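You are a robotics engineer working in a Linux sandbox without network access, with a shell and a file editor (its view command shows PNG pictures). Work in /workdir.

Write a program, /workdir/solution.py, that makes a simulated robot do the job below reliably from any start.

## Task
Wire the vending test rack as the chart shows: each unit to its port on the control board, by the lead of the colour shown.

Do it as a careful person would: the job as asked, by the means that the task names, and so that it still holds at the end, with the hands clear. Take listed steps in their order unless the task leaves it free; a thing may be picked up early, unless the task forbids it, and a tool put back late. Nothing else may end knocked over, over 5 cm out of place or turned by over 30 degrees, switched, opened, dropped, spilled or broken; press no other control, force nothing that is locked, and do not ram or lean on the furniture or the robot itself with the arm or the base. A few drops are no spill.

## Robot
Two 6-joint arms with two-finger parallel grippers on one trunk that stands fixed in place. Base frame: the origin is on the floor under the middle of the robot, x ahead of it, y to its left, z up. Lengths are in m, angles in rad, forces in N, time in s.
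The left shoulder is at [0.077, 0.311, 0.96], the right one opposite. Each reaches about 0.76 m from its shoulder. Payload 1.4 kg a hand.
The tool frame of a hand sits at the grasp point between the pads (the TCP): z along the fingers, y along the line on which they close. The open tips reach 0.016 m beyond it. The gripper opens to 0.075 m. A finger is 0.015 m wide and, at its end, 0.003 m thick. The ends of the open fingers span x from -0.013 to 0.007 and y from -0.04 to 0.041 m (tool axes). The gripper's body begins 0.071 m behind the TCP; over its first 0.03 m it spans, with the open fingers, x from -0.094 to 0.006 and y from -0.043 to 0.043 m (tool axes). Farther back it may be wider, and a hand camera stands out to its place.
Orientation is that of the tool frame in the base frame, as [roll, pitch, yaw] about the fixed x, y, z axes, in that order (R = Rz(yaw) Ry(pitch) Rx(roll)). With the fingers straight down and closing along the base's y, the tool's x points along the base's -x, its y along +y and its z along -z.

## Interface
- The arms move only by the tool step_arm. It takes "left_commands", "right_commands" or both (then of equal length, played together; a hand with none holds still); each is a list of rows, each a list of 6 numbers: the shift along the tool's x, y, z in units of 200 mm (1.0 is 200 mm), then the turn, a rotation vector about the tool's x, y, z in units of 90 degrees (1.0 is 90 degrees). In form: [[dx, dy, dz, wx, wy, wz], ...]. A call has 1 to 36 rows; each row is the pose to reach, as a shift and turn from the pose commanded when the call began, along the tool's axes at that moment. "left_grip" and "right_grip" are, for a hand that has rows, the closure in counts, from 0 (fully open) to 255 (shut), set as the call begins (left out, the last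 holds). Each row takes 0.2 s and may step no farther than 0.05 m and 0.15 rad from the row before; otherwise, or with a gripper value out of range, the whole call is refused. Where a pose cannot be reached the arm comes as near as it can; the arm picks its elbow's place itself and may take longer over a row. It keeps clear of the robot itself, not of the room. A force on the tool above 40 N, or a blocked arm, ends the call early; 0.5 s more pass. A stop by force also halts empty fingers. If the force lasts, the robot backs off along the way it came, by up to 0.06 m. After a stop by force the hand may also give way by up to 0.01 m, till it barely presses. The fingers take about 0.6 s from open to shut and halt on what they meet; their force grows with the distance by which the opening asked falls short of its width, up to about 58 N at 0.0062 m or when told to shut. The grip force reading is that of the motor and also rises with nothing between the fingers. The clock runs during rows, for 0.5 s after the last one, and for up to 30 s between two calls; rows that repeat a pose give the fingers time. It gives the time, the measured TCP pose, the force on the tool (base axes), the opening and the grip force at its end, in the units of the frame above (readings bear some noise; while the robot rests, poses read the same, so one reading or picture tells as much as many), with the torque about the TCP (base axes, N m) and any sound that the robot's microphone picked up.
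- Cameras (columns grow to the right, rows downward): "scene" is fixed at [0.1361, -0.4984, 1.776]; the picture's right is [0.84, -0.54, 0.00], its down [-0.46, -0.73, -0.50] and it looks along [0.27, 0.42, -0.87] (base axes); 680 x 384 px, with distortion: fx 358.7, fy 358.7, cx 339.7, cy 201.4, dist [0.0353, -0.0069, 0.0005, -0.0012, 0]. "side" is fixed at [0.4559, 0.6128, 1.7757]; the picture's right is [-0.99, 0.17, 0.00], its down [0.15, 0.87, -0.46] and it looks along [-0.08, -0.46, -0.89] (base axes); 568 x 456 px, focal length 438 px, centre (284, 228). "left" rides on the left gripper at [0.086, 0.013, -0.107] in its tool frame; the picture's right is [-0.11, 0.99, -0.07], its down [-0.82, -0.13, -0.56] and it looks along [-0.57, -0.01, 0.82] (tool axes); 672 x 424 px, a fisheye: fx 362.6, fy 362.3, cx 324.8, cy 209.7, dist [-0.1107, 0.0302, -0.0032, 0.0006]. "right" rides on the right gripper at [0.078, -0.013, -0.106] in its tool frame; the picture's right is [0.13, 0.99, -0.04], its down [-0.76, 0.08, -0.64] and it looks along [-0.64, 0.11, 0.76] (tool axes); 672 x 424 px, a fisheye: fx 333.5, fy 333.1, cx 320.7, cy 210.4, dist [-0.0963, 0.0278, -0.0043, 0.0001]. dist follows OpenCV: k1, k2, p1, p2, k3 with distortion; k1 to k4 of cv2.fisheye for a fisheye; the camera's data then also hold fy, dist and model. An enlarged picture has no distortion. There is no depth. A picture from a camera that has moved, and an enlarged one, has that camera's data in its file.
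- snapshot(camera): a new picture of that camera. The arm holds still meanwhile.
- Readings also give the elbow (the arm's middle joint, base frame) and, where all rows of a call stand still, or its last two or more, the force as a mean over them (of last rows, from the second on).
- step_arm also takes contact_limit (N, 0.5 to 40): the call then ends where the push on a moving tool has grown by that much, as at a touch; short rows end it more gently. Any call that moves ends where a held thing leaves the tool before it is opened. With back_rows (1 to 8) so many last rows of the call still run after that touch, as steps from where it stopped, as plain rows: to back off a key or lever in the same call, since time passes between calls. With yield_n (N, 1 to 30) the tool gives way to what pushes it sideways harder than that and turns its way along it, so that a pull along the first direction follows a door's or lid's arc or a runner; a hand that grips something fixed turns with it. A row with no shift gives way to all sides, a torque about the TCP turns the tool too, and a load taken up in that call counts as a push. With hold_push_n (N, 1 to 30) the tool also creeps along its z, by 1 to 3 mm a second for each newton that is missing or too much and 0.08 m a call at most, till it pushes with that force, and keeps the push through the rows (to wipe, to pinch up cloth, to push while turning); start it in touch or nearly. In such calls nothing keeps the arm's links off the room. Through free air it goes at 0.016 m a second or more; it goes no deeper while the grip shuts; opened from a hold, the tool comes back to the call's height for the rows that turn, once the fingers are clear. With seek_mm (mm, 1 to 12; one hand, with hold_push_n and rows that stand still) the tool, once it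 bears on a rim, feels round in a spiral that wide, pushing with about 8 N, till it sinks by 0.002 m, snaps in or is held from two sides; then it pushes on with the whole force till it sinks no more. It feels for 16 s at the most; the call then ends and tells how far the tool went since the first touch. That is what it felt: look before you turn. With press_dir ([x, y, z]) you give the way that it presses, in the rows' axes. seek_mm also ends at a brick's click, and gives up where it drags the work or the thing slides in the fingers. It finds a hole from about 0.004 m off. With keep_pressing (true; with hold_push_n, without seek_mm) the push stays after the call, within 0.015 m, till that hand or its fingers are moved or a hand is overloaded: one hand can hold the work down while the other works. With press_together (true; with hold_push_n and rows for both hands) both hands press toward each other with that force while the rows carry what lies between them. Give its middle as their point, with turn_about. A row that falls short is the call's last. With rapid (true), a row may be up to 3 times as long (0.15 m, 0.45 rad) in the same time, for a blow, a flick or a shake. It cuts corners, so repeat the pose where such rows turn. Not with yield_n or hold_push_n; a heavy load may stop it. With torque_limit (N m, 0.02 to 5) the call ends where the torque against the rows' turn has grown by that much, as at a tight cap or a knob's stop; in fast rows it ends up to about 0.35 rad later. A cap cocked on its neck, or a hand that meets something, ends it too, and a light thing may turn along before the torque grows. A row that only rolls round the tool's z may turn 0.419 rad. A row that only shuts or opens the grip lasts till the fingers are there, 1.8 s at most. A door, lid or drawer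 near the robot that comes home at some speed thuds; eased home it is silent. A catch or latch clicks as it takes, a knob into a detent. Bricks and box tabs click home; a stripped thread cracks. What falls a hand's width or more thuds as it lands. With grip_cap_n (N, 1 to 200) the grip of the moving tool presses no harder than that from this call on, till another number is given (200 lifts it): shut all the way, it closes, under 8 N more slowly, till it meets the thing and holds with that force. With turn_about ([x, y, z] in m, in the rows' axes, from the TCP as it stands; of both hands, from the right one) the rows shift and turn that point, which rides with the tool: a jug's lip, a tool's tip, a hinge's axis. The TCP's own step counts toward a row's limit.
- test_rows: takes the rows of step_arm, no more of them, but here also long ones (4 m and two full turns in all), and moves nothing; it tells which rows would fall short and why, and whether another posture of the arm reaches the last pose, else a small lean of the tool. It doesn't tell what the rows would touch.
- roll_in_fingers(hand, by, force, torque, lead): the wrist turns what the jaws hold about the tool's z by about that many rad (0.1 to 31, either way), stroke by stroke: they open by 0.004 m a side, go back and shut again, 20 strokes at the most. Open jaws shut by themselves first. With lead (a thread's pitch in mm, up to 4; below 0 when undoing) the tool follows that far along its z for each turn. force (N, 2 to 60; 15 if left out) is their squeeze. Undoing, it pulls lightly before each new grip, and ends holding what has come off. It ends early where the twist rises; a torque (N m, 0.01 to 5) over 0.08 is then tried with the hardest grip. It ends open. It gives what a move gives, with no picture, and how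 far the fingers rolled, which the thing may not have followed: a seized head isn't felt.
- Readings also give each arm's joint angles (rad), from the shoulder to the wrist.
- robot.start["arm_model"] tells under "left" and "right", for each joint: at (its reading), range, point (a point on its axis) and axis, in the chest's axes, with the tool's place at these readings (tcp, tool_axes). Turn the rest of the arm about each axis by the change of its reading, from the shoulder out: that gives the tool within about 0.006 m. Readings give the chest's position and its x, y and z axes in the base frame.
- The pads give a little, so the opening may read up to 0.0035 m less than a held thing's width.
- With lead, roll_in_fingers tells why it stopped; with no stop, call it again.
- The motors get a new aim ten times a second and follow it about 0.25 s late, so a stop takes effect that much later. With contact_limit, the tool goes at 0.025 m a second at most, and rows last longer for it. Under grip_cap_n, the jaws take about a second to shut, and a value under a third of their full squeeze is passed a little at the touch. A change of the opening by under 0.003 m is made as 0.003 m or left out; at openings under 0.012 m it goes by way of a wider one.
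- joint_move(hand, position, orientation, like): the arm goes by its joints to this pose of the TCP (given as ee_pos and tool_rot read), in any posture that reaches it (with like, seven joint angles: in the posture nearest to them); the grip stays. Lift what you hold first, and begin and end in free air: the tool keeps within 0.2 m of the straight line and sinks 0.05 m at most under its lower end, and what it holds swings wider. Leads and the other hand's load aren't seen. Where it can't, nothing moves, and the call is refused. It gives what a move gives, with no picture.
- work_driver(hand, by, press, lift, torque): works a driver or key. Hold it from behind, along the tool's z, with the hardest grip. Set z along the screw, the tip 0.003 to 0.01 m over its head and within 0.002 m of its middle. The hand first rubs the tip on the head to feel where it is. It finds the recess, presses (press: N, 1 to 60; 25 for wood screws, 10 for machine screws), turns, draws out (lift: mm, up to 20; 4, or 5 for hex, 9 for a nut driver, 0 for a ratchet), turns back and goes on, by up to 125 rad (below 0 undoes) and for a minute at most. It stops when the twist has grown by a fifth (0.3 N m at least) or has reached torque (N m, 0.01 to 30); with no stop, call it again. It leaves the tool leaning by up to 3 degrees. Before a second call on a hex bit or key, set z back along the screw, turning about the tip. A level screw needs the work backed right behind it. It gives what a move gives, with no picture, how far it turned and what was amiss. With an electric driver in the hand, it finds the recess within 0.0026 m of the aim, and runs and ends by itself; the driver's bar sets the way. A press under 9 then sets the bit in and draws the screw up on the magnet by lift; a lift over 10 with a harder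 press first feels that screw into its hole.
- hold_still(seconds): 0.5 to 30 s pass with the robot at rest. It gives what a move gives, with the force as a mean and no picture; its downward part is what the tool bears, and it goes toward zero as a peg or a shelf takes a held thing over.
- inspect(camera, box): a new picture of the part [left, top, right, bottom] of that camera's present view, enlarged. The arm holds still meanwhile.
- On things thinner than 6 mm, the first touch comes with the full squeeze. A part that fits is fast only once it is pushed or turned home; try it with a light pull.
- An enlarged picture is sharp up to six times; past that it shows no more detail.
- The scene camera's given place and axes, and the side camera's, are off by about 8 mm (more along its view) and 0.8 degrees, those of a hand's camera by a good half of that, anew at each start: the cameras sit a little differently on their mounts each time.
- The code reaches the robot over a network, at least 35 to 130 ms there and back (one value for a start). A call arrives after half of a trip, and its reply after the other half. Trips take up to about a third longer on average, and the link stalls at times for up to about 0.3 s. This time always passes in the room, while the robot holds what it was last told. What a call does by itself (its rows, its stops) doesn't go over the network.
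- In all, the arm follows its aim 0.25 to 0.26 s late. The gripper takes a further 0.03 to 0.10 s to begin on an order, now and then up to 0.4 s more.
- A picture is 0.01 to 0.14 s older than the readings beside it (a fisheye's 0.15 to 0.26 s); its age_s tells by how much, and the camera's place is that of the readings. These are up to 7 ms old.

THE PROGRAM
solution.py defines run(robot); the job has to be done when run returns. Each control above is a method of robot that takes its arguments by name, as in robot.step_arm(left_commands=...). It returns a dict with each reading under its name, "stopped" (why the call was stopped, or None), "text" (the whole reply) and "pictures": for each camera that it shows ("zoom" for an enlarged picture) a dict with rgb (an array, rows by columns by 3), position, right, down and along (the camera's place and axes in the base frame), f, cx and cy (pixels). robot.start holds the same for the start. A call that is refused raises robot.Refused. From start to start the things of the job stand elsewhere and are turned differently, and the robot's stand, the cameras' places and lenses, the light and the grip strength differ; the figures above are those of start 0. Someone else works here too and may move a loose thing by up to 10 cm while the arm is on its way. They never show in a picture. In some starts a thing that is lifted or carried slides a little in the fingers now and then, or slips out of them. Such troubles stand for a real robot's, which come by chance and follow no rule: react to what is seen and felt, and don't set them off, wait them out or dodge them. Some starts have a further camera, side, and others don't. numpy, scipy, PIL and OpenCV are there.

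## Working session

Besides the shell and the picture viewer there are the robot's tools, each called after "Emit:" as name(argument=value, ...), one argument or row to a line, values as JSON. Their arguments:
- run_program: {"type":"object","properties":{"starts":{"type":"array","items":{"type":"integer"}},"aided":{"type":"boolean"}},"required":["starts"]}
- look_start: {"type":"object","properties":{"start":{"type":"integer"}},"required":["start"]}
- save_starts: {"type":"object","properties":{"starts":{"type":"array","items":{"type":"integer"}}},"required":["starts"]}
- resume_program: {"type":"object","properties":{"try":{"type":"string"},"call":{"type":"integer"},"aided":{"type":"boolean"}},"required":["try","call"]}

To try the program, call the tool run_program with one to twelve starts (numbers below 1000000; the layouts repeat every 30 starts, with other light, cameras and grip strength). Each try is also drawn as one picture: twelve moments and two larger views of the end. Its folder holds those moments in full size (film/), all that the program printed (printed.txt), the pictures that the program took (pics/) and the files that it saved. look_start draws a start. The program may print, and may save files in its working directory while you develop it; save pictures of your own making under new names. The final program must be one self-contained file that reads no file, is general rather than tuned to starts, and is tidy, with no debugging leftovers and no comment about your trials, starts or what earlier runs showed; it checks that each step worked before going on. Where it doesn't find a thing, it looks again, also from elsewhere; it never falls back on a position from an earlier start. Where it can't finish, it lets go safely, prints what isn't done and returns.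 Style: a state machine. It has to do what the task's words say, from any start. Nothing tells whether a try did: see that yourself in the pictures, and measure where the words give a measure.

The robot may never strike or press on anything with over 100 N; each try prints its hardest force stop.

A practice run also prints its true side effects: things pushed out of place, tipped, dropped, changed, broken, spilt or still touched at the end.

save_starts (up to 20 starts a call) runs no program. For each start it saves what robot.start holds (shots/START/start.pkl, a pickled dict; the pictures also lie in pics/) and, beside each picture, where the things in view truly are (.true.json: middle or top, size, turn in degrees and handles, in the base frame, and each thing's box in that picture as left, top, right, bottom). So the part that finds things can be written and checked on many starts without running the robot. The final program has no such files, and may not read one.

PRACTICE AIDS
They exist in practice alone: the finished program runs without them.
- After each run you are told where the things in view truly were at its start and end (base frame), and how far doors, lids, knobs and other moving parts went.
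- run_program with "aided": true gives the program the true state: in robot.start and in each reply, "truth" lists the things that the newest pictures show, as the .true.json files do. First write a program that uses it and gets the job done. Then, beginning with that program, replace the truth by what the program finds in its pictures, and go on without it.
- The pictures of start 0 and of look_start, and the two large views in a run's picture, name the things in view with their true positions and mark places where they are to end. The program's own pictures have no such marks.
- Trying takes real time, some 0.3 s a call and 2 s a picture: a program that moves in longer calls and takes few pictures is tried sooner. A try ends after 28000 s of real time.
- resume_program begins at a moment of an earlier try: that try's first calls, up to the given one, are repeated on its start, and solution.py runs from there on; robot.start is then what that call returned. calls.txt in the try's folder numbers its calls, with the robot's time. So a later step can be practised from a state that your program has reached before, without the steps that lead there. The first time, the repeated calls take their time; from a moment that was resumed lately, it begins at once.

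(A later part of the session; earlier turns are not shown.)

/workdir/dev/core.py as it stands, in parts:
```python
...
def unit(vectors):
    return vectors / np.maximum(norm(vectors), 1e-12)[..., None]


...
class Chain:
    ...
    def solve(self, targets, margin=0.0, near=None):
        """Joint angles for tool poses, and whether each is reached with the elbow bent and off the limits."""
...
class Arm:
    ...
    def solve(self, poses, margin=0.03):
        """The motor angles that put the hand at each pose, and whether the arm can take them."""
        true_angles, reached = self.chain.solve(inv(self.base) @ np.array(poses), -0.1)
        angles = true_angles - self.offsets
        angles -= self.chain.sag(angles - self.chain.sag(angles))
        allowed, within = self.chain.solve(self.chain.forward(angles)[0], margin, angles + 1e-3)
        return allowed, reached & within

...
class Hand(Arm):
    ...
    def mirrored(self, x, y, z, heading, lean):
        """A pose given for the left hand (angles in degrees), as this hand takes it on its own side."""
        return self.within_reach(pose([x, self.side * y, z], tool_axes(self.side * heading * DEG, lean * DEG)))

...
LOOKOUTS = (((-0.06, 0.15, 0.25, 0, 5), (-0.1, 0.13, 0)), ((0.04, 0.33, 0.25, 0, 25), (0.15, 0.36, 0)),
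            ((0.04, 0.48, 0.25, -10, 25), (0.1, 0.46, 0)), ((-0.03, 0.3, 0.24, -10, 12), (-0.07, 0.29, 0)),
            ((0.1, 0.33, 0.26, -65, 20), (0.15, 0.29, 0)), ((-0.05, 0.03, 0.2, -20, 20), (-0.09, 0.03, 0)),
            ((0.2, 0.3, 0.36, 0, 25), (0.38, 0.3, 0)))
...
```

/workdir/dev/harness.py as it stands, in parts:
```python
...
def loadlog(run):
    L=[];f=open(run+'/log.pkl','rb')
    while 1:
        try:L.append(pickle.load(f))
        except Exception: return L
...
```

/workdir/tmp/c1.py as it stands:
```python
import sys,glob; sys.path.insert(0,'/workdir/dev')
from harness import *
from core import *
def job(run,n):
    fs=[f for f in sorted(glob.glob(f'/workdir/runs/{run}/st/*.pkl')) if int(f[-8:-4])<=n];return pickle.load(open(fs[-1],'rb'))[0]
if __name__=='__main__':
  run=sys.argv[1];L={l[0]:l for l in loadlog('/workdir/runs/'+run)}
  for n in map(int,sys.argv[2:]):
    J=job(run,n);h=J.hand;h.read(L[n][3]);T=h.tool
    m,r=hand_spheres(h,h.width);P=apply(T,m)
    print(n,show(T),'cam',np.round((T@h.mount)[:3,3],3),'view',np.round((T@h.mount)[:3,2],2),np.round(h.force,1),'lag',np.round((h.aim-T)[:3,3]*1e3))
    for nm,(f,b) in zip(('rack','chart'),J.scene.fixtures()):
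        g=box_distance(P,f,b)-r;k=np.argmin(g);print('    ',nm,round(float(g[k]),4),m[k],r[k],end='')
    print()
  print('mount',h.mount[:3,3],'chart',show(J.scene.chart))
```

```bash
cd /workdir && cat dev/p5_arm.py && cat dev/p7_hand.py
```

```text
# ---------------------------------------------------------------------------------------------- the arms

OPEN = 0.075
JOINT_GIVE = np.array([0, 0.04, 0.025, 0.02, 0, 0])
STIFFNESS = np.array([80.0, 80.0, 80.0, 10.0, 10.0, 10.0])
CAMERA_FIELD = np.array([0.85, 0.62])
FINGERTIPS = np.array([[0.004, -0.039, 0.016], [0.004, 0.039, 0.016]])


class Chain:
    """Forward and inverse kinematics of one arm, for many poses at once."""

    def __init__(self, model, chest):
        self.used = [k for k, axis in enumerate(model["axis"]) if norm(np.array(axis)) > 0.5]
        self.rest = np.array(model["at"])[self.used]
        self.low, self.high = np.array(model["range"])[self.used].T
        self.points = apply(chest, np.array(model["point"])[self.used])
        self.axes = unit(np.array(model["axis"])[self.used]) @ chest[:3, :3].T
        self.tool = chest @ pose(model["tcp"], Rotation.from_matrix(np.array(model["tool_axes"]).T).as_matrix())

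    def forward(self, angles):
        """Tool poses, joint places and joint axes for rows of joint angles."""
        R, shift = np.tile(np.eye(3), (len(angles), 1, 1)), np.zeros((len(angles), 3))
        places, axes = [], []
        for point, axis, turn in zip(self.points, self.axes, (angles - self.rest).T):
            places.append(R @ point + shift)
            axes.append(R @ axis)
            K = np.cross(np.eye(3), axis)
            R = R @ (np.eye(3) + np.sin(turn)[:, None, None] * K + (1 - np.cos(turn))[:, None, None] * (K @ K))
            shift = places[-1] - R @ point
        tools = np.tile(np.eye(4), (len(angles), 1, 1))
        tools[:, :3, :3], tools[:, :3, 3] = R, shift
        return tools @ self.tool, np.stack(places, 1), np.stack(axes, 1)

    def sag(self, angles):
        """How far each joint gives under the hand's weight."""
        tools, places, axes = self.forward(angles)
        weight_at = (places[:, -1] + tools[:, :3, 3]) / 2
        return (np.cross(weight_at[:, None] - places, -UP) * axes).sum(2) * JOINT_GIVE

    def solve(self, targets, margin=0.0, near=None):
        """Joint angles for tool poses, and whether each is reached with the elbow bent and off the limits."""
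        targets = np.array(targets).reshape(-1, 4, 4)
        upper_arm, forearm = unit(np.diff(self.points[1:4], axis=0))
        low, high = self.low + margin, self.high - margin
        low[2] = self.rest[2] - np.arccos(upper_arm @ forearm) + max(0.03, 0.1 + 3 * margin)
        angles = np.broadcast_to(np.clip(self.rest if near is None else near, low, high), (len(targets), 6))
        for _ in range(40):
            tools, places, axes = self.forward(angles)
            shift = targets[:, :3, 3] - tools[:, :3, 3]
            turn = rotvec(targets[:, :3, :3] @ tools[:, :3, :3].transpose(0, 2, 1))
            error = np.concatenate([shift, 0.25 * turn], 1)
            Jt = np.concatenate([np.cross(axes, tools[:, None, :3, 3] - places), 0.25 * axes], 2)
            damping = (1e-5 + 0.02 * norm(error))[:, None, None] * np.eye(6)
            for _ in range(2):
                step = np.linalg.solve(Jt @ Jt.transpose(0, 2, 1) + damping, Jt @ error[..., None])[..., 0]
                Jt[np.where(step < 0, angles <= low, angles >= high)] = 0
            angles = np.clip(angles + step * np.minimum(1, 0.5 / (norm(step) + 1e-9))[:, None], low, high)
            if norm(step).max() < 2e-5:
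                break
        return angles, norm(error) < 1e-3


def picture_pose(picture):
    axes = np.array([picture["right"], picture["down"], picture["along"]], float).T
    return pose(picture["position"], Rotation.from_matrix(axes).as_matrix())


class Arm:
    """One arm with its camera. All poses that go in and out are the hand's true ones, in the rack's frame.

    They differ from the readings by the joints' offsets and sag; the offsets and the rack's place are learnt
    from sights of the rack.
    """

    def __init__(self, robot, name):
        self.robot, self.name, self.partner = robot, name, None
        self.side = 1 if name == "left" else -1
        start = robot.start
        self.chain = Chain(start["arm_model"][name], pose(start["chest position"], np.array(start["chest axes"]).T))
        self.base, self.offsets, self.snaps = np.eye(4), np.zeros(6), 0
        self.read(start)
        self.command, self.command_known = self.angles.copy(), True
        self.lens = {key: value for key, value in start["pictures"][name].items() if key != "rgb"}
        self.given_mount = inv(self.reading) @ picture_pose(self.lens)
        self.mount = self.given_mount.copy()

    def read(self, reply):
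        rotation = Rotation.from_euler("xyz", reply[self.name + "_tool_rot"]).as_matrix()
        self.angles = np.array(reply[self.name + "_joint angles"])[self.chain.used]
        self.take_reading(pose(reply[self.name + "_ee_pos"], rotation))
        self.force = self.base[:3, :3] @ reply[self.name + "_contact_force"]
        self.width = reply[self.name + "_width"]
        self.listen(reply)

    def listen(self, reply):
        self.snaps += "snap" in (reply.get("heard") or "")

    def take_reading(self, reading):
        self.reading = reading
        self.angles = self.chain.solve(reading, -0.2, self.angles)[0][0]

    def true_pose(self, angles):
        angles = np.atleast_2d(angles)
        return self.base @ self.chain.forward(angles + self.offsets + self.chain.sag(angles))[0]

    def solve(self, poses, margin=0.03):
        """The motor angles that put the hand at each pose, and whether the arm can take them."""
        true_angles, reached = self.chain.solve(inv(self.base) @ np.array(poses), -0.1)
        angles = true_angles - self.offsets
        angles -= self.chain.sag(angles - self.chain.sag(angles))
        allowed, within = self.chain.solve(self.chain.forward(angles)[0], margin, angles + 1e-3)
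        return allowed, reached & within

    @property
    def tool(self):
        return self.true_pose(self.angles)[0]

    @property
    def aim(self):
        return self.true_pose(self.command)[0]

    @property
    def lag(self):
        return norm((self.aim - self.tool)[:3, 3])

    @property
    def shoulder(self):
        return apply(self.base, self.chain.points[1])

    def stretch(self, place):
        return norm((place - self.shoulder)[:2])

    def anchor(self, rack):
        """Takes up a sight of the rack at this pose, so that the hand is placed rightly against it."""
        tool = self.tool
        place = apply(inv(rack), tool[:3, 3])
        self.base = level(place, -heading_of(rack)) @ pose(-tool[:3, 3]) @ self.base

    def calibrate(self, sights):
        """Fits the rack's place and the joints' offsets to pairs of motor angles and camera poses."""
        angles, cameras = (np.array(column) for column in zip(*sights))
        rough = cameras[0] @ inv(self.chain.forward(angles[:1])[0][0] @ self.mount)
        mount = self.mount
        spread = np.r_[0.004, 0.004, 1e-4, 0.01, 0.01, 0.06, 0.06, 0.06, [0.001] * 3, [0.008] * 3]

        def misfit(x):
            self.base = level(x[:3], x[3]) @ pose(rotation=rot([x[4], x[5], 0]))
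            self.offsets, self.mount = x[6:12], nudged(mount, x[12:18])
            errors = [np.r_[difference(T @ self.mount, camera)] for T, camera in zip(self.true_pose(angles), cameras)]
            return np.r_[(errors / np.repeat([0.0015, 0.004], 3)).ravel(), x[4:] / spread]

        fit = least_squares(misfit, np.r_[rough[:3, 3], heading_of(rough), np.zeros(14)], loss="soft_l1")
        return np.median(np.abs(misfit(fit.x))) < 2

    def centre_camera(self, views):
        """Corrects the camera's place on the hand by the open fingertips, which stay dark in all the views."""
        brightest = cv2.GaussianBlur(np.max([view.rgb.max(2) for view in views], 0), (0, 0), 0.7)
        view = View(dict(rgb=views[0].rgb, f=views[0].f, cx=views[0].centre[0], cy=views[0].centre[1]), self.mount)
        span = 0.1 * view.f
        across, ahead = np.meshgrid(np.arange(-span, span, 0.25), np.arange(-1.5 * span, span, 0.25))
        tips = []
        for tip in FINGERTIPS:
            pixel = view.project(tip)
            forward = unit(pixel - view.project(tip + [0, 0.003 * np.sign(tip[1]), -0.02]))
            grid = pixel + ahead[..., None] * forward + across[..., None] * [-forward[1], forward[0]]
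            patch = sample(brightest, grid)
            dark, light = np.percentile(patch, [2, 60])
            labels, count = ndimage.label(patch < 0.55 * dark + 0.45 * light)
            if not count:
                return False
            finger = labels == 1 + np.argmax(np.bincount(labels.ravel())[1:])
            tips.append(grid[finger & (ahead > ahead[finger].max() - 0.005 * view.f)].mean(0))
        fit = least_squares(lambda shift: (view.project(FINGERTIPS - shift) - tips).ravel(), np.zeros(3))
        if norm(fit.x) > 0.016 or norm(fit.fun) > 0.02 * view.f:
            return False
        self.mount = shifted(self.mount, fit.x)
        return True

    def within_reach(self, T):
        """This pose, drawn toward the shoulder as far as it takes to reach it."""
        inward = unit((self.shoulder - T[:3, 3]) * [1, 1, 0])
        poses = [shifted(T, inward * shift) for shift in np.arange(0, 0.25, 0.01)]
        return poses[np.argmax(self.solve(poses)[1])]

    def drive(self, path, width=None, **options):
        """Runs through motor angles, with a row for each or more. Gives why the robot stopped early, or None."""
        if width is not None:
            options[self.name + "_grip"] = int(round(255 * (1 - width / OPEN)))
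        path = np.array([self.command, *path])
        poses = self.chain.forward(path)[0]
        path = np.concatenate([np.linspace(path[k], path[k + 1], 1 + len(between(*poses[k:k + 2], 0.045, 0.14)))[1:]
                               for k in range(len(path) - 1)])
        for first in range(0, len(path), 36):
            part = path[first:first + 36]
            steps = inv(self.chain.forward(self.command[None])[0][0]) @ self.chain.forward(part)[0]
            rows = [[*map(float, T[:3, 3] / 0.2), *map(float, rotvec(T[:3, :3]) / (np.pi / 2))] for T in steps]
            reply = self.robot.step_arm(**{self.name + "_commands": rows}, **options)
            self.read(reply)
            self.partner.read(reply)
            self.command = part[-1]
            if "out of reach" in reply["text"]:
                self.command, self.command_known = self.angles, False
            if reply["stopped"]:
                self.command, self.partner.command = self.angles, self.partner.angles
                return reply["stopped"]
        return None

    def restate(self):
        """Rows count from the pose last commanded. Where the robot has altered that, it is given anew."""
        if not self.command_known:
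            like = np.zeros(7)
            like[self.chain.used] = self.command = self.angles
            orientation = Rotation.from_matrix(self.reading[:3, :3]).as_euler("xyz")
            with contextlib.suppress(self.robot.Refused):
                self.read(self.robot.joint_move(hand=self.name, position=self.reading[:3, 3].tolist(),
                                                orientation=orientation.tolist(), like=like.tolist()))
                self.command_known = True

    def move(self, *waypoints, step=0.04, rest=0, **options):
        """Goes along straight lines through the waypoints and stands for rest rows."""
        poses = route([self.aim, *waypoints], step)
        return self.drive(self.solve(poses + poses[-1:] * rest, 0.01)[0], **options)

    def grip(self, width):
        self.drive([self.command] * 3, width=width)

    def correct(self, target, step=0.015):
        """Goes to a pose close by, allowing for how far friction leaves the hand from its aim."""
        shift, turn = difference(self.tool, self.aim)
        share = 1 / max(1, norm(shift) / 0.008, norm(turn) / 0.04)
        self.move(pose(target[:3, 3] + share * shift, rot(share * turn) @ target[:3, :3]), step=step, rest=1)

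    def settle(self, target, within):
        """Corrects till the hand rests this near to a pose. False if something holds it back."""
        for _ in range(3):
            self.correct(target)
            if norm((target - self.tool)[:3, 3]) < within or self.lag > 0.014:
                break
        return norm((target - self.tool)[:3, 3]) < within + 0.005

    def loaded(self, target, point, force):
        """The motor angles at which the soft joints hold the hand at a pose while a point of it exerts a force."""
        angles = self.solve([target], 0.01)[0][0]
        _, places, axes = self.chain.forward((angles + self.offsets)[None])
        leverage = np.cross(axes[0], apply(inv(self.base), point) - places[0]) @ self.base[:3, :3].T
        return angles + leverage @ force / STIFFNESS

    def look(self, target, half_width):
        """A picture round a point; half_width is the tangent of half the angle that it spans."""
        local = apply(inv(self.tool @ self.mount), target)
        wanted = local[:2] / max(local[2], 1e-3)
        middle = np.clip(wanted, -CAMERA_FIELD, CAMERA_FIELD)
        off = norm(unit(np.r_[wanted, 1]) - unit(np.r_[middle, 1]))
        return self.picture(middle, max(half_width, min(half_width + off, 0.7)))

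    def picture(self, middle, half_width):
        lens = self.lens
        K = np.array([[lens["f"], 0, lens["cx"]], [0, lens.get("fy", lens["f"]), lens["cy"]], [0, 0, 1]])
        ends = np.add(middle, [[[-half_width, 0], [half_width, 0]]])
        (left, row_a), (right, row_b) = cv2.fisheye.distortPoints(ends, K, np.array(lens["dist"], float))[0]
        row = int(np.clip((row_a + row_b) / 2, 8, 415))
        left = int(np.clip(left, 0, 640))
        box = [left, row - 8, int(np.clip(right, left + 24, 672)), row + 8]
        reply = self.robot.inspect(camera=self.name, box=box)
        picture = reply["pictures"]["zoom"]
        self.listen(reply)
        self.take_reading(picture_pose(picture) @ inv(self.given_mount))
        return View(picture, self.tool @ self.mount)


# ---------------------------------------------------------------------------------------------- what a hand can do

HOIST_HEIGHT = 0.45


def hold_at(lean):
    """The hand's pose against a plug that it holds by the rear of the body, with the fingertips off the table."""
    return pose([-0.016 * np.sin(lean), 0, 0.016 * np.cos(lean) - 0.0013], tool_axes(0, lean))


class Grasp:
    def __init__(self, plug, twist, hold, opening):
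        self.plug, self.twist, self.hold, self.opening, self.pitch = plug, twist, hold, opening, 0.0

    def tool(self):
        plug = level(self.plug[:3, 3], heading_of(self.plug)) @ pose(rotation=rot(LEFT * self.pitch))
        return plug @ self.twist @ self.hold


class Hand(Arm):
    """An arm that knows the scene and keeps clear of it."""

    def __init__(self, robot, name, scene):
        super().__init__(robot, name)
        self.scene = scene
        self.hold = self.off_rack = None
        self.failed_grasps = []

    @property
    def held(self):
        return self.tool @ inv(self.hold)

    def mirrored(self, x, y, z, heading, lean):
        """A pose given for the left hand (angles in degrees), as this hand takes it on its own side."""
        return self.within_reach(pose([x, self.side * y, z], tool_axes(self.side * heading * DEG, lean * DEG)))

    def travel(self, target, step=0.04, **options):
        """Goes to a pose, rising as far as it takes to pass over what is in the way."""
        ends, ways = np.array([self.aim, target]), []
        gaps = self.scene.room(self, ends, self.width)
        for height in (0, 0.08, 0.12, 0.16, 0.2, 0.25, 0.3):
            raised = [self.within_reach(shifted(T, UP * max(0, height - T[2, 3]))) for T in ends]
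            poses = np.array(route([ends[0], *raised, target], 0.015))
            from_ends = norm(poses[:, None, :3, 3] - ends[:, :3, 3])
            wanted = np.minimum(0.025, (gaps - 0.003 + 0.1 * from_ends).min(1))
            ways.append((min(0, (self.scene.room(self, poses, self.width) - wanted).min()), raised))
            if ways[-1][0] == 0:
                break
        self.move(*max(ways, key=lambda way: way[0])[1], target, step=step, **options)
        self.restate()

    def park(self):
        place = self.base @ pose([0.28, 0.45 * self.side, 1.0], tool_axes(0, 20 * DEG))
        if norm(np.r_[difference(self.aim, place)]) > 0.05:
            self.travel(place)

    def close_up(self, plug):
        distance = norm(plug[:3, 3] - (self.tool @ self.mount)[:3, 3])
        return self.look(plug[:3, 3], np.clip(0.04 / distance, 0.16, 0.3))

    def confirm(self, lead, plug, reach=0.015):
        """A closer look at a plug that should lie about here. Gives its pose and how sure that is."""
        guesses = [level([*plug[:2, 3], PLUG_HEIGHT], heading_of(plug) + turn * DEG) for turn in (0, -15, 15)]
        return lying_plug(self.close_up(plug), lead.colour, lead.shape, guesses, reach)

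    def plan_grasp(self, plug, width, others, leans, yaws, goals, tilts=(0, -13, 13)):
        """The best grasp on a plug with which the hand can bring it to a goal (the earlier ones are preferred),
        and that goal; or None. Grasps like those that have failed are shunned."""
        holds = np.array([hold_at(lean * DEG) for lean in leans])
        ends = (np.array(goals) @ holds[:, None]).reshape(-1, 4, 4)
        served = (self.solve(ends)[1] & (self.scene.room(self, ends, width) > 0.001)).reshape(len(holds), -1)
        choices = np.array(list(itertools.product(np.flatnonzero(served.any(1)), yaws, tilts)))
        if not len(choices):
            return None
        for opening in width + np.array([0.022, 0.013]):
            grasps = [Grasp(plug, pose(rotation=rot(UP * yaw * DEG) @ rot(AHEAD * tilt * DEG)), holds[k], opening)
                      for k, yaw, tilt in choices]
            tools = np.array([grasp.tool() for grasp in grasps])
            room = np.min([self.scene.room(self, [shifted(T, UP * rise) for T in tools], opening, others)
                           for rise in (0, 0.03, 0.06)], 0)
            goal = served.argmax(1)[choices[:, 0]]
            askew = np.abs(wrap(2 * choices[:, 1] * DEG)) / 2 + np.abs(choices[:, 2]) * DEG
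            cost = 0.1 * choices[:, 0] + askew + 0.3 * goal + 2 * (np.abs(choices[:, 1]) > 90)
            cost = cost - 80 * np.minimum(room, 0.014) + 0.5 * ~self.solve(tools, 0.1)[1]
            for failed in self.failed_near(plug):
                cost += np.exp(-(norm(rotvec(tools[:, :3, :3] @ failed[:3, :3].T)) / 0.2) ** 2)
            cost[(room < 0.004) | ~self.solve(tools, 0.045)[1]] = np.inf
            if np.isfinite(cost.min()):
                return grasps[np.argmin(cost)], goals[goal[np.argmin(cost)]]
        return None

    def refit(self, grasp, plug):
        """Fits a grasp to where its plug is now seen, following the plug's pitch as far as there is room."""
        grasp.plug = plug
        for grasp.pitch in np.linspace(-np.arcsin(plug[2, 0]), 0, 5):
            if self.scene.room(self, [grasp.tool()], grasp.opening)[0] > 0.003 and self.solve([grasp.tool()])[1][0]:
                break

    def failed_near(self, plug):
        return [tool for tool in self.failed_grasps if norm((tool - plug)[:2, 3]) < 0.02]

    def has_plug(self, shape):
        return 0.0105 < self.width < shape.width + 0.0015

    def measure_hold(self, lead):
        """Looks how the plug sits in the fingers. False if it is not seen there."""
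        if not self.has_plug(lead.shape):
            return False
        view = self.close_up(self.held)
        plug, score = held_plug(view, lead.colour, lead.shape, self.held)
        if score < 0.42 or filling(view, lead.colour, lead.shape, plug) < 0.25:
            return False
        self.hold = inv(plug) @ self.tool
        return True

    def can_insert(self):
        """The plug sits so that fingers, gripper and camera stay clear when it goes home."""
        return self.hold[0, 3] < -0.003 and 31 * DEG < np.arcsin(self.hold[0, 2]) < 54 * DEG

    def pull(self, *waypoints):
        """Draws a lead along in short stages. False, with the cable eased, as soon as it holds the hand back."""
        for stage in route([self.aim, *waypoints], 0.03):
            before = self.aim
            if self.move(stage, step=0.025) or self.lag > 0.028:
                self.move(before, step=0.025)
                return False
        return True

    def press(self, plug, force, sideways=0.0):
        """Pushes the held plug ahead with this force. Bearing down as well keeps the rack's ends from sliding,
        and the arm's aim near the hand."""
        on_feet = force * (0.5 + 0.5 * abs(plug[1, 3]) / FOOT_Y)
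        least = max(0.1 * force * (force > 9) + 0.25 * min(force, 0), (on_feet - SLIDING_FORCE) / FOOT_FRICTION)
        for down in np.arange(least, least + 13):
            angles = self.loaded(plug @ self.hold, plug[:3, 3] + BODY_HALF * AHEAD, [force, sideways, -down])
            if norm((self.true_pose(angles)[0] - self.tool)[:3, 3]) < 0.16 or down > 0.55 * force:
                break
        return self.drive([(self.command + angles) / 2, angles, angles])

    def tip_rack(self, way):
        """Pushes the rack's top away (1) or draws it nearer (-1) till two of its feet are just off the table."""
        if way > 0:
            touch = pose(FRONT_TOP, tool_axes(0, 62 * DEG)) @ pose([0, 0, -0.016])
        else:
            hooks = [pose(REAR_TOPS[self.name], tool_axes(0, lean * DEG, 30 * DEG)) @ pose([-0.006, 0, 0.012])
                     for lean in range(14, 45, 3)]
            reached = self.solve([shifted(hook, 0.012 * AHEAD) for hook in hooks], 0.15)[1]
            touch = hooks[np.argmax(reached) if reached.any() else -1]
        self.off_rack = shifted(touch, (-0.022 if way > 0 else 0.012) * AHEAD)
        self.travel(shifted(self.off_rack, 0.04 * UP), width=0.012)
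        self.move(self.off_rack, shifted(touch, 0.006 * way * AHEAD), step=0.012, rest=1)
        touch = shifted(touch, (self.tool - touch)[0, 3] * AHEAD)
        force, gone = 7.0, 0.0
        while True:
            tipped = np.clip(gone - 0.005, 0, 0.045)
            enough = gone > 0.014 or force > 25 or norm(difference(self.tool, self.aim)[1]) > 0.56
            down = tipped / 0.09 if way > 0 else max(-0.3, np.tan(np.arcsin(touch[0, 2]) - 36 * DEG))
            push = force * (1 - tipped / 0.075 - 0.07 * (enough and way < 0)) * np.array([way, 0, -down])
            target = shifted(touch, [way * (gone + 0.002), 0, 0.7 * min(tipped, 0.015)])
            if self.drive([self.loaded(target, target[:3, 3], push)]) or enough:
                return
            before, gone = gone, way * (self.tool - touch)[0, 3]
            force += gone - before < 0.002

    def lower_rack(self):
        if self.off_rack is not None:
            self.drive(np.linspace(self.command, self.solve([self.off_rack], 0.01)[0][0], 18))
            self.off_rack = None
            self.move(shifted(self.aim, 0.06 * UP), step=0.02)
            self.park()

    def aloft(self, x, y):
        """A pose high over this place on the hand's own side, leant forward as far as it takes to reach it."""
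        poses = [pose([x, self.side * y, HOIST_HEIGHT]) @ hold_at(lean * DEG) for lean in range(40, 71, 5)]
        reached = self.solve(poses)[1]
        return poses[np.argmax(reached)] if reached.any() else self.within_reach(poses[-1])

    def in_socket(self, lead, socket):
        """The pose of this lead's plug in a socket, or None if none is seen there."""
        view, home = self.close_up(seat(socket)), seat(socket)
        guesses = [shifted(home, -AHEAD * out) for out in (0, 0.004, 0.008)]
        score, plug = match_plug(view, lead.colour, lead.shape, guesses, 0.003)
        plug, support = fit_plug(view, lead.colour, lead.shape, plug, home, np.r_[0.01, 0.001, 1e-4, [0.02] * 3])
        return plug if min(score, support) > 0.3 and filling(view, lead.colour, lead.shape, plug) > 0.4 else None

    def let_go(self, retreat):
        self.grip(min(OPEN, self.width + 0.014))
        self.hold = None
        self.move(shifted(self.aim, retreat), step=0.015, rest=1)
```

```bash
cd /workdir && cat dev/p6_scene.py && cat dev/p1_geom.py | sed -n 1,110p && cat dev/stub_full.py && cat dev/dbg.py
```

```text
# ---------------------------------------------------------------------------------------------- room for the hand

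FINGER_PROFILE = np.array([[-0.094, -0.070], [-0.094, -0.061], [-0.077, -0.057], [-0.057, -0.047], [-0.040, -0.033],
                           [-0.023, -0.015], [-0.013, 0], [0, 0.016], [0.006, 0.016], [0.006, 0], [0.006, -0.02],
                           [0.006, -0.045], [0.006, -0.070]])


def hand_spheres(arm, width):
    """Middles (in the tool's frame) and radii of spheres that stand for fingers, gripper body and camera."""
    profile = np.concatenate([FINGER_PROFILE, (FINGER_PROFILE[1:] + FINGER_PROFILE[:-1]) / 2])
    fingers = [[x, sign * (width / 2 + np.interp(-z, [-0.016, 0, 0.06], [0.003, 0.006, 0.025])), z, 0]
               for x, z in profile for sign in (-1, 1)]
    body = itertools.product((-0.072, -0.044, -0.016), (-0.022, 0.022), (-0.093, -0.125), [0.024])
    wrist = [[-0.044, 0, z, 0.04] for z in (-0.16, -0.2, -0.24)] + [[-0.135, 0, -0.17, 0.055]]
    camera = np.linspace([*apply(arm.mount, [0, 0, -0.02]), 0.024], [0, 0, -0.13, 0.012], 5)
    spheres = np.array([*fingers, *body, *wrist, *camera])
    return spheres[:, :3], spheres[:, 3]


def box_distance(points, frame, boxes):
    """The distance from each point to the nearest of these boxes (below zero: inside it)."""
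    local = apply(inv(frame), points).astype(np.float32)
    nearest = np.inf
    for low, high in boxes.astype(np.float32):
        out = np.maximum(low - local, local - high)
        nearest = np.minimum(nearest, norm(np.maximum(out, 0)) + np.minimum(out.max(-1), 0))
    return nearest


def seat(socket):
    """The pose of a plug that is home in this socket."""
    return pose([-BODY_HALF, SOCKETS[socket], SOCKET_HEIGHT])


class Scene:
    """What is known of the things round the rack."""

    def __init__(self):
        self.chart = None
        self.table_middle, self.table_radius = np.zeros(3), np.inf
        self.loose = {colour: [] for colour in INKS}
        self.filled = set()

    def fixtures(self):
        chart = [] if self.chart is None else [(self.chart, CHART_SHEET)]
        return [(np.eye(4), RACK_PARTS), *chart, *[(seat(socket), PLUG_BOX) for socket in self.filled]]

    def others(self, plug):
        return [other for plugs in self.loose.values() for other in plugs if other is not plug]

    def inside_edge(self, places):
        return self.table_radius - norm((places - self.table_middle)[..., :2])

    def hidden(self, view, places):
        """Which places are off the table, or behind the rack or the chart as this camera sees them."""
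        hidden = self.inside_edge(places) < 0
        for frame, boxes in self.fixtures():
            local = apply(inv(frame), places)[:, None]
            sight = apply(inv(frame), view.camera[:3, 3]) - local
            crossings = (boxes.transpose(1, 0, 2)[:, None] - local) / np.where(sight == 0, 1e-9, sight)
            hidden |= (np.maximum(crossings.min(0).max(-1), 0) < np.minimum(crossings.max(0).min(-1), 1)).any(1)
        return hidden

    def room(self, arm, poses, width, plugs=()):
        """The gap between the hand, at each of these poses, and the rack, the chart and the plugs."""
        middles, radii = hand_spheres(arm, width)
        poses = np.asarray(poses)
        points = middles @ poses[:, :3, :3].transpose(0, 2, 1) + poses[:, None, :3, 3]
        things = self.fixtures() + [(plug, PLUG_BOX) for plug in plugs]
        gaps = [box_distance(points, *thing) for thing in things] + [points[..., 2] + 0.02 * (radii == 0)]
        return (np.min(gaps, 0) - radii).min(1)

    def carry_over(self, change):
        """Moves all that is known into the frame of a rack that stands elsewhere."""
        self.chart = None if self.chart is None else change @ self.chart
        self.table_middle = apply(change, self.table_middle)
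        self.loose = {colour: [change @ plug for plug in plugs] for colour, plugs in self.loose.items()}


"""Wires the vending test rack as its chart shows.

The hand cameras read the chart, locate the rack by its socket plates and fit a model to each plug, on the
table and in the fingers. A state machine then takes plug after plug to its socket and checks that it is home.
Poses are 4x4 matrices in the rack's frame: its origin is on the table under the middle of the front face, x goes
into the rack, y to the left and z up. Lengths are in m, angles in rad.
"""
import contextlib
import itertools

import cv2
import numpy as np
from scipy import ndimage
from scipy.optimize import least_squares, linear_sum_assignment
from scipy.spatial.transform import Rotation

DEG = np.pi / 180
AHEAD, LEFT, UP = np.eye(3)


# ---------------------------------------------------------------------------------------------- geometry

def pose(position=(0, 0, 0), rotation=None):
    T = np.eye(4)
    T[:3, 3] = position
    if rotation is not None:
        T[:3, :3] = rotation
    return T


def rot(vector):
    return Rotation.from_rotvec(vector).as_matrix()


def rotvec(matrix):
    return Rotation.from_matrix(matrix).as_rotvec()


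def inv(T):
    return pose(-T[:3, :3].T @ T[:3, 3], T[:3, :3].T)


def apply(T, points):
    return np.asarray(points) @ T[:3, :3].T + T[:3, 3]


def shifted(T, shift):
    return pose(T[:3, 3] + shift, T[:3, :3])


def nudged(T, step):
    """T shifted by step[:3] and turned by step[3:6], in its own axes."""
    return T @ pose(step[:3], rot(step[3:6]))


def difference(A, B):
    """The shift and the turn, in fixed axes, that lead from pose A to pose B."""
    return B[:3, 3] - A[:3, 3], rotvec(B[:3, :3] @ A[:3, :3].T)


def between(A, B, step, turn_step):
    """Evenly spaced poses from A (left out) to B."""
    shift, turn = difference(A, B)
    count = int(max(1, np.ceil(norm(shift) / step), np.ceil(norm(turn) / turn_step)))
    return [pose(A[:3, 3] + shift * k / count, rot(turn * k / count) @ A[:3, :3]) for k in range(1, count + 1)]


def route(waypoints, step):
    return [T for A, B in zip(waypoints, waypoints[1:]) for T in between(A, B, step, 0.13)]


def norm(vectors):
    return np.linalg.norm(vectors, axis=-1)


def unit(vectors):
    return vectors / np.maximum(norm(vectors), 1e-12)[..., None]


def wrap(angle):
    return (angle + np.pi) % (2 * np.pi) - np.pi


def heading_of(T):
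    return np.arctan2(T[1, 0], T[0, 0])


def level(position, heading):
    return pose(position, rot(UP * heading))


def ramp(values, low, high):
    return np.clip((values - low) / (high - low), 0, 1)


def tool_axes(heading, lean, side=0.0):
    """Fingers down with the camera behind them, leant forward, tipped sideways and turned to a heading."""
    return rot(UP * heading) @ rot([side, 0, 0]) @ rot([0, -lean, 0]) @ np.diag([-1.0, 1.0, -1.0])


class View:
    """An undistorted picture and the pose of its camera (x right, y down, z along the view)."""

    def __init__(self, picture, camera):
        self.rgb = np.asarray(picture["rgb"], np.float32)
        self.f = float(picture["f"])
        self.centre = np.array([picture["cx"], picture["cy"]], float)
        self.camera = camera
        self.tints = {}

import sys,time
sys.path.insert(0,'/workdir/dev')
import dbg,core
core.PICKS_PER_LEAD=10
def run(robot):
    t=time.time(); dbg.run(robot,lambda job,state:time.time()-t>3000)
from harness import *
import core,functools,traceback
from core import *
from exp import true_rack,true_plugs
def fmt(x):
    if isinstance(x,np.ndarray) and x.shape==(4,4): return show(x)
    if isinstance(x,(tuple,list)): return '('+', '.join(map(fmt,x))+')'
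    if isinstance(x,(float,np.floating)): return '%.2f'%x
    if isinstance(x,Grasp): return f'twist {show(x.twist)[10:]} hold {show(x.hold)} open {x.opening:.3f} plug {show(x.plug)}'
    return str(x)
def spy(cls,name,extra=lambda s,*a:''):
    f=getattr(cls,name)
    @functools.wraps(f)
    def g(s,*a,**k):
        r=f(s,*a,**k);print('     ',name,fmt(r),extra(s,*a));return r
    setattr(cls,name,g)
spy(Hand,'confirm');spy(Hand,'plan_grasp');spy(Hand,'in_socket');spy(Hand,'measure_hold',lambda s,*a:f'w {s.width} {fmt(s.hold)}')
spy(Arm,'centre_camera',lambda s,*a:np.round((s.mount-s.given_mount)[:3,3]*1e3,1));spy(Arm,'calibrate',lambda s,*a:fmt(inv(s.base)))
spy(Job,'sight_rack',lambda s,*a:'' if s.hand.hold is None else f'tip {np.round((apply(s.hand.held,s.lead.shape.tip)-(seat(s.socket)[:3,3]*[0,1,1] if s.socket else 0))*1e3,1)} {fmt(s.hand.held)}')
spy(Hand,'press',lambda s,p,f,*a:f'F {f} {'snap'*s.snaps} read {np.round(s.force,1)} enc {fmt(s.held)} w {s.width}')
_d=Arm.drive
def drive(s,*a,**k):
    r=_d(s,*a,**k)
    if r or s.robot.last.get('heard'): print('      !!',s.name,r,s.robot.last.get('heard'),fmt(s.tool),np.round(s.force,1))
    fr=sys._getframe(1)
    if fr.f_code.co_name in('tip_rack','tug') and fr.f_locals['force']>10:print('      ',fr.f_code.co_name,fr.f_locals['force'],np.round(s.tool[:3,3]*1e3,1),'lag %.3f'%s.lag,np.round(s.force),s.width)
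    return r
spy(Hand,'pull',lambda s,*a:np.round(s.tool[:3,3]*1e3));spy(Arm,'settle',lambda s,T,w:np.round((s.tool-T)[:3,3]*1e3,1))
Arm.drive=drive
def save(job,state):
    os.makedirs('st',exist_ok=True);robot=job.hands[0].robot
    for h in job.hands:h.robot=None
    pickle.dump((job,state.__name__),open(f'st/{robot.n:04d}.pkl','wb'))
    for h in job.hands:h.robot=robot
def loop(job,state,stop=lambda job,state:False):
    robot=job.hands[0].robot;t0=time.time();last=-1
    while state and not stop(job,state):
        tr=''
        if robot.rack and job.lead: tr=fmt(true_plugs(robot.truth,job.lead.colour,true_rack([robot.rack])))
        print(f'[{robot.n}] t={robot.clock:.0f} rt={time.time()-t0:.0f}',state.__name__.upper(),job.lead and job.lead.colour,job.socket,tr if state.__name__ in('plan','enter','choose_lead','check','drag','put_back') else '')
        if robot.n!=last: save(job,state)
        last=robot.n
        try: state=state()
        except Exception: traceback.print_exc(file=sys.stdout);break
    print('END',sorted(job.scene.filled),len(job.scene.filled))
def run(robot,stop=lambda job,state:False):
    sys.stdout=open('out.txt','w',1)
    job=Job(Proxy(robot));loop(job,job.calibrate,stop)
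def patch(job):
    if not hasattr(job,'latched'):
        job.latched=set(job.scene.filled);job.repushes=dict.fromkeys(SOCKETS,0)
        for h in job.hands:h.snaps=0;h.failed_grasps=[]
    for h in job.hands:h.__dict__.setdefault('off_rack',None);h.__dict__.setdefault('command_known',True)
    job.hands[1].partner,job.hands[0].partner=job.hands
    for l in job.leads:l.__dict__.setdefault('tippings',0);l.__dict__.setdefault('caught',False)
    return job
def restore(robot,run,n):
    sys.stdout=open('out.txt','w',1)
    job,name=pickle.load(open(f'/workdir/runs/{run}/st/{n:04d}.pkl','rb'));robot=Proxy(robot,n)
    for h in job.hands:h.robot=robot
    return patch(job),getattr(job,name,None)
```

```bash
cd /workdir && cat tmp/ds.py tmp/o.py tmp/hp.py; python3 tmp/ds.py 040_start66 | head -60; ls runs/040_start66 | head -30
```

```text
import sys,re,collections; sys.path.insert(0,'/workdir/tmp')
from c1 import *
C=collections.defaultdict(list)
for d in sorted(glob.glob(f'/workdir/runs/{sys.argv[1]}*')):
  for n,name,k,o,dt in loadlog(d):
    if name=='step_arm':
        t=re.sub(r'-?\d[\d.]*','#',o['text'])
        for l in t.split('\n'):
            if not re.match(r'(left_|right_|clock|chest|heard)',l):C[l[:330]].append(f'{d.split("start")[1]}:{n}')
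for k,v in C.items():print(len(v),repr(k),v[:14])
import sys,re
d,a,b=sys.argv[1:4];n=0
for l in open(f'/workdir/runs/{d}/out.txt'):
    m=re.match(r'\[(\d+)\]',l)
    if m:n=int(m[1])
    if int(a)<=n<int(b):print(re.sub(r' +',' ',re.sub(r'( r?t=\d+|rpy|True )','',l.rstrip())).replace('[ ','[').replace(' ]',']'))
import sys; sys.path.insert(0,'/workdir/tmp')
from c1 import *
run,a,b,hi=sys.argv[1],int(sys.argv[2]),int(sys.argv[3]),int(sys.argv[4])
J=job(run,a);h=J.hands[hi];o2=J.hands[1-hi]
for n,name,k,o,dt in loadlog('/workdir/runs/'+run):
    if a<n<=b and name=='step_arm':
        h.read(o);o2.read(o)
        print(n,'LR'['right_commands' in k],'t%.1f'%o['clock'],np.round(h.tool[:3,3]*1e3,1),'lean %.0f'%np.degrees(np.arcsin(h.tool[0,2])),np.round(h.force),'| other',np.round(o2.tool[:3,3]*1e3),o2.width,o.get('heard') or '')
297 "right joints allow a turn about the tool's z of: [#, #]" ['66:1', '66:17', '66:19', '66:21', '66:23', '66:25', '66:27', '66:29', '66:31', '66:33', '66:35', '66:37', '66:39', '66:114']
462 'head pan, tilt: [#, #]' ['66:1', '66:2', '66:4', '66:6', '66:8', '66:10', '66:12', '66:14', '66:16', '66:17', '66:19', '66:21', '66:23', '66:25']
165 "left joints allow a turn about the tool's z of: [#, #]" ['66:2', '66:4', '66:6', '66:8', '66:10', '66:12', '66:14', '66:16', '66:40', '66:42', '66:44', '66:46', '66:48', '66:50']
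72 'right hand out of reach, approached as far as the arm can: row # (row #: joint # at its end (# is at the shoulder); short by # m and # rad)' ['66:378', '66:380', '66:381', '66:382', '66:385', '66:389', '66:392', '66:395', '66:398', '66:406', '66:408', '66:409', '66:410', '66:413']
14 'right hand out of reach, approached as far as the arm can: row # (row #: joint #, # at its end (# is at the shoulder); short by # m and # rad)' ['66:401', '66:425', '66:481', '66:509', '66:537', '66:584', '66:587', '66:588', '66:589', '66:592', '66:595', '66:598', '66:599', '66:600']
119 'stops so far: #' ['66:542', '66:543', '66:544', '66:545', '66:546', '66:547', '66:548', '66:551', '66:554', '66:555', '66:556', '66:557', '66:558', '66:559']
1 'stopped in row # (right hand): the arm was blocked; the commanded pose is now the measured one' ['66:542']
calls.txt
film
film.png
log.pkl
out.txt
pics
printed.txt
solution.py
st
v
```

```bash
cd /workdir && python3 tmp/o.py 040_start66 350 412 | cut -c1-230; cat > tmp/q66.py <<'E'
import sys; sys.path.insert(0,'/workdir/tmp')
from c1 import *
for n,name,k,o,dt in loadlog('/workdir/runs/040_start66'):
    if 360<n<412 and name in('step_arm','joint_move'):
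        t=[l for l in o['text'].split('\n') if 'out of reach' in l]
        print(n,name,'LR'['right_commands' in k or k.get('hand')=='right'],len(k.get('right_commands',[])),np.round(o['right_joint angles'],2),np.round(o['right_ee_pos'],3),t and t[0][50:])
J=job('040_start66',350) if 0 else None
E
python3 tmp/q66.py; grep -n "joint_move" runs/040_start66/calls.txt | head
```

```text
[359] DRAG white None ([145. -286. 7.] [0. 3. -19.], [117. -360. 11.] [0. -17. -2.])
 settle [0.9 0.5 -0.2]
[363] WITHDRAW white None
[365] CHOOSE_LEAD white None ([145. -286. 7.] [0. 2. -19.], [117. -359. 11.] [0. -18. -1.])
[365] LOCATE white None
[367] PLAN_DRAG white None
 plan_grasp (twist [0. 0. 0.] hold [-10.3 0. 11.] [180. 40. 180.] open 0.034 plug [-35.7 -283. 3.5] [0. 0. -55.9], [20. -400. 12.] [0. 0. -28.])
[377] DRAG white None ([145. -286. 7.] [0. 2. -19.], [117. -359. 11.] [0. -18. -1.])
 settle False [162.1 -28.7 288.7]
[382] WITHDRAW white None
[384] CHOOSE_LEAD white None ([145. -286. 7.] [0. 2. -19.], [117. -359. 11.] [0. -18. -1.])
[384] LOCATE white None
 confirm ([285.1 -201.2 5.1] [-0.2 0.3 0.3], 0.35)
[391] PLAN_DRAG white None
 plan_grasp None
 plan_grasp None
 plan_grasp None
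 plan_grasp None
 plan_grasp None
 plan_grasp None
 plan_grasp None
 plan_grasp None
 plan_grasp None
 plan_grasp (twist [0. 0. 28.] hold [-5.5 0. 13.7] [180. 20. 180.] open 0.025 plug [78.7 -349.2 3.5] [0. 0. -28.8], [20. -400. 12.] [0. 0. -14.4])
[405] DRAG white None ([145. -286. 7.] [0. 2. -19.], [117. -359. 11.] [0. -18. -1.])
 settle False [45.9 37.4 239.6]
[410] WITHDRAW white None
361 step_arm R 4 [ 0.26  0.65  0.    2.03 -0.04  2.09  0.7 ] [ 0.486 -0.248  0.758] []
362 step_arm R 2 [ 0.26  0.65  0.    2.04 -0.05  2.1   0.7 ] [ 0.485 -0.247  0.756] []
363 step_arm R 3 [ 0.26  0.65  0.    2.03 -0.04  2.09  0.7 ] [ 0.485 -0.247  0.756] []
364 step_arm R 3 [ 0.26  0.65  0.    2.03 -0.06  2.08  0.71] [ 0.487 -0.244  0.756] []
365 step_arm R 5 [0.26 0.54 0.   2.02 0.12 2.08 0.7 ] [ 0.475 -0.248  0.791] []
366 step_arm R 16 [-0.04  0.7   0.    0.77  1.51  1.26 -1.19] [ 0.511 -0.305  1.001] []
368 step_arm R 3 [-0.04  0.7   0.    0.77  1.51  1.26 -1.19] [ 0.511 -0.305  1.001] []
370 step_arm R 11 [-0.    0.77  0.    0.72  1.2   1.58 -0.05] [ 0.569 -0.304  0.994] []
372 step_arm R 6 [-0.31  0.83  0.    0.6   1.29  1.39 -0.48] [ 0.551 -0.447  0.994] []
374 step_arm R 7 [ 0.07  0.67  0.    0.91  1.33  1.56 -0.15] [ 0.501 -0.271  0.979] []
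376 step_arm R 10 [ 0.05  1.02  0.    0.14  1.17  1.59 -0.01] [ 0.649 -0.275  1.056] []
378 step_arm R 11 [0.05 1.06 0.   0.05 1.21 1.61 0.  ] [ 0.649 -0.275  1.055] arm can: row 2 (row 2: joint 3 at its end (1 is at the shoulder); short by 0.027 m and 0.105 rad)
379 joint_move R 0 [0.05 1.05 0.   0.06 1.2  1.61 0.  ] [ 0.649 -0.274  1.061] []
380 step_arm R 24 [0.05 1.05 0.   0.08 1.19 1.61 0.01] [ 0.65  -0.275  1.053] arm can: row 1 (row 1: joint 3 at its end (1 is at the shoulder); short by 0.013 m and 0.035 rad)
381 step_arm R 24 [0.05 1.07 0.   0.04 1.22 1.61 0.01] [ 0.649 -0.275  1.055] arm can: row 1 (row 1: joint 3 at its end (1 is at the shoulder); short by 0.013 m and 0.035 rad)
382 step_arm R 24 [0.06 1.08 0.   0.03 1.22 1.62 0.02] [ 0.649 -0.275  1.052] arm can: row 1 (row 1: joint 3 at its end (1 is at the shoulder); short by 0.013 m and 0.035 rad)
383 step_arm R 3 [0.06 1.06 0.   0.08 1.2  1.62 0.02] [ 0.649 -0.275  1.05 ] []
384 step_arm R 5 [0.05 0.95 0.   0.13 1.2  1.62 0.02] [ 0.637 -0.276  1.091] []
385 step_arm R 12 [ 0.04  0.99  0.    0.04  1.28  1.55 -0.08] [ 0.627 -0.277  1.084] arm can: row 3 (row 3: joint 3 at its end (1 is at the shoulder); short by 0.017 m and 0.122 rad)
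386 joint_move R 0 [ 0.04  0.96  0.    0.09  1.26  1.55 -0.08] [ 0.627 -0.276  1.088] []
389 step_arm R 5 [ 0.04  1.02  0.    0.02  1.36  1.56 -0.08] [ 0.616 -0.281  1.066] arm can: row 2 (row 2: joint 3 at its end (1 is at the shoulder); short by 0.014 m and 0.035 rad)
390 joint_move R 0 [ 0.04  1.01  0.    0.03  1.35  1.56 -0.08] [ 0.616 -0.28   1.068] []
392 step_arm R 11 [ 0.02  1.02  0.    0.02  1.4   1.49 -0.19] [ 0.607 -0.283  1.061] arm can: row 3 (row 3: joint 3 at its end (1 is at the shoulder); short by 0.015 m and 0.122 rad)
393 joint_move R 0 [ 0.02  1.01  0.    0.02  1.4   1.49 -0.19] [ 0.607 -0.283  1.065] []
395 step_arm R 5 [ 0.02  1.03  0.    0.07  1.44  1.52 -0.14] [ 0.598 -0.286  1.039] arm can: row 3 (row 3: joint 3 at its end (1 is at the shoulder); short by 0.03 m and 0.105 rad)
396 joint_move R 0 [ 0.02  0.99  0.    0.15  1.4   1.52 -0.14] [ 0.598 -0.286  1.039] []
398 step_arm R 7 [-0.02  1.04  0.    0.04  1.48  1.5  -0.18] [ 0.593 -0.308  1.038] arm can: row 2 (row 2: joint 3 at its end (1 is at the shoulder); short by 0.013 m and 0.0 rad)
399 joint_move R 0 [-0.02  1.02  0.    0.08  1.45  1.5  -0.18] [ 0.594 -0.308  1.04 ] []
401 step_arm R 5 [-0.02  1.04  0.    0.03  1.5   1.51 -0.18] [ 0.588 -0.307  1.037] arm can: row 2 (row 2: joint 3, 4 at its end (1 is at the shoulder); short by 0.033 m and 0.105 rad)
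402 joint_move R 0 [-0.02  1.04  0.    0.02  1.5   1.51 -0.18] [ 0.588 -0.309  1.041] []
404 step_arm R 6 [ 0.05  1.01  0.    0.14  1.16  1.6  -0.01] [ 0.65  -0.278  1.058] []
406 step_arm R 9 [ 0.04  1.08  0.    0.07  1.21  1.6  -0.01] [ 0.649 -0.28   1.039] arm can: row 2 (row 2: joint 3 at its end (1 is at the shoulder); short by 0.02 m and 0.035 rad)
407 joint_move R 0 [ 0.04  1.04  0.    0.15  1.18  1.6  -0.01] [ 0.649 -0.28   1.038] []
408 step_arm R 20 [ 0.04  1.1   0.    0.03  1.23  1.6  -0.01] [ 0.648 -0.28   1.035] arm can: row 1 (row 1: joint 3 at its end (1 is at the shoulder); short by 0.007 m and 0.0 rad)
409 step_arm R 20 [ 0.04  1.12  0.    0.04  1.24  1.6  -0.01] [ 0.649 -0.281  1.018] arm can: row 2 (row 2: joint 3 at its end (1 is at the shoulder); short by 0.016 m and 0.017 rad)
410 step_arm R 19 [ 0.04  1.13  0.    0.07  1.23  1.59 -0.01] [ 0.648 -0.284  1.006] arm can: row 2 (row 2: joint 3 at its end (1 is at the shoulder); short by 0.016 m and 0.017 rad)
411 step_arm R 3 [ 0.04  1.13  0.    0.06  1.24  1.59 -0.01] [ 0.648 -0.283  1.008] []
379:379 428.5 s joint_move
386:386 436.4 s joint_move
390:390 438.8 s joint_move
393:393 441.3 s joint_move
396:396 443.6 s joint_move
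399:399 445.7 s joint_move
402:402 447.8 s joint_move
407:407 453.1 s joint_move
414:414 461.2 s joint_move
417:417 463.8 s joint_move
```

```bash
cd /workdir && cat tmp/c1.py; cat > tmp/q66.py <<'E'
import sys; sys.path.insert(0,'/workdir/tmp')
from c1 import *
J=job('040_start66',377);h=J.hands[1];c=h.chain
u,f=unit(np.diff(c.points[1:4],axis=0));print('straight',c.rest[2]-np.arccos(u@f),'limits',c.low,c.high)
print('cmd',h.command.round(3),'ang',h.angles.round(3),'offs',h.offsets.round(3))
for L in LOOKOUTS:
    T=h.mirrored(*L[0]);print(L[0],h.solve([T])[0].round(2),T[:3,3].round(3))
import collections
# min elbow reading in all runs 039/040
for d in sorted(glob.glob('/workdir/runs/039*')+glob.glob('/workdir/runs/040*')):
    m={'left':[],'right':[]}
    for n,name,k,o,dt in loadlog(d):
        if name=='step_arm':
            for s in m:m[s].append(o[s+'_joint angles'][3])
    print(d[-12:],min(m['left']),min(m['right']))
E
python3 tmp/q66.py
```

```text
import sys,glob; sys.path.insert(0,'/workdir/dev')
from harness import *
from core import *
def job(run,n):
    fs=[f for f in sorted(glob.glob(f'/workdir/runs/{run}/st/*.pkl')) if int(f[-8:-4])<=n];return pickle.load(open(fs[-1],'rb'))[0]
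if __name__=='__main__':
  run=sys.argv[1];L={l[0]:l for l in loadlog('/workdir/runs/'+run)}
  for n in map(int,sys.argv[2:]):
    J=job(run,n);h=J.hand;h.read(L[n][3]);T=h.tool
    m,r=hand_spheres(h,h.width);P=apply(T,m)
    print(n,show(T),'cam',np.round((T@h.mount)[:3,3],3),'view',np.round((T@h.mount)[:3,2],2),np.round(h.force,1),'lag',np.round((h.aim-T)[:3,3]*1e3))
    for nm,(f,b) in zip(('rack','chart'),J.scene.fixtures()):
        g=box_distance(P,f,b)-r;k=np.argmin(g);print('    ',nm,round(float(g[k]),4),m[k],r[k],end='')
    print()
  print('mount',h.mount[:3,3],'chart',show(J.scene.chart))
straight 0.2402777320656484 limits [-2.5831 -1.5359  0.0349 -1.5359  0.0349 -2.0595] [3.0194 2.0595 3.0543 1.5359 3.1067 2.0595]
cmd [ 0.05   0.91   0.37   1.042  1.6   -0.004] ang [ 0.051  0.916  0.345  1.065  1.595 -0.014] offs [ 0.    -0.009 -0.003  0.004 -0.011  0.046]
(-0.06, 0.15, 0.25, 0, 5) [[0.39 0.66 0.9  1.49 1.61 0.34]] [-0.096 -0.168  0.25 ]
(0.04, 0.33, 0.25, 0, 25) [[ 0.    0.77  0.73  1.19  1.58 -0.04]] [ 0.04 -0.33  0.25]
(0.04, 0.48, 0.25, -10, 25) [[-0.31  0.84  0.61  1.29  1.38 -0.49]] [ 0.021 -0.475  0.25 ]
(-0.03, 0.3, 0.24, -10, 12) [[ 0.07  0.67  0.91  1.34  1.56 -0.14]] [-0.03 -0.3   0.24]
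(0.1, 0.33, 0.26, -65, 20) [[-0.03  0.7   0.78  1.51  1.26 -1.19]] [-0.02  -0.333  0.26 ]
(-0.05, 0.03, 0.2, -20, 20) [[0.63 0.91 0.65 1.22 1.67 0.22]] [-0.05 -0.03  0.2 ]
(0.2, 0.3, 0.36, 0, 25) [[ 0.05  0.88  0.43  1.01  1.6  -0.  ]] [ 0.2  -0.3   0.36]
/039_start30 0.471 0.4
/039_start31 0.405 0.483
/039_start33 0.417 0.419
/039_start34 0.325 0.452
/039_start37 0.487 0.391
/039_start39 0.41 0.419
/039_start40 0.454 0.288
/039_start41 0.326 0.452
/039_start43 0.377 0.131
/039_start44 0.407 0.438
/039_start45 0.408 0.326
/039_start47 0.463 0.396
/040_start62 0.295 0.49
/040_start66 0.375 0.009
/040_start68 0.284 0.38
/040_start72 0.763 0.38
/040_start76 0.274 0.499
/040_start78 0.368 0.527
/040_start79 0.339 0.363
/040_start80 0.316 0.311
/040_start81 0.649 0.319
/040_start86 0.449 0.45
/040_start87 0.438 0.408
/040_start89 0.372 0.295
```

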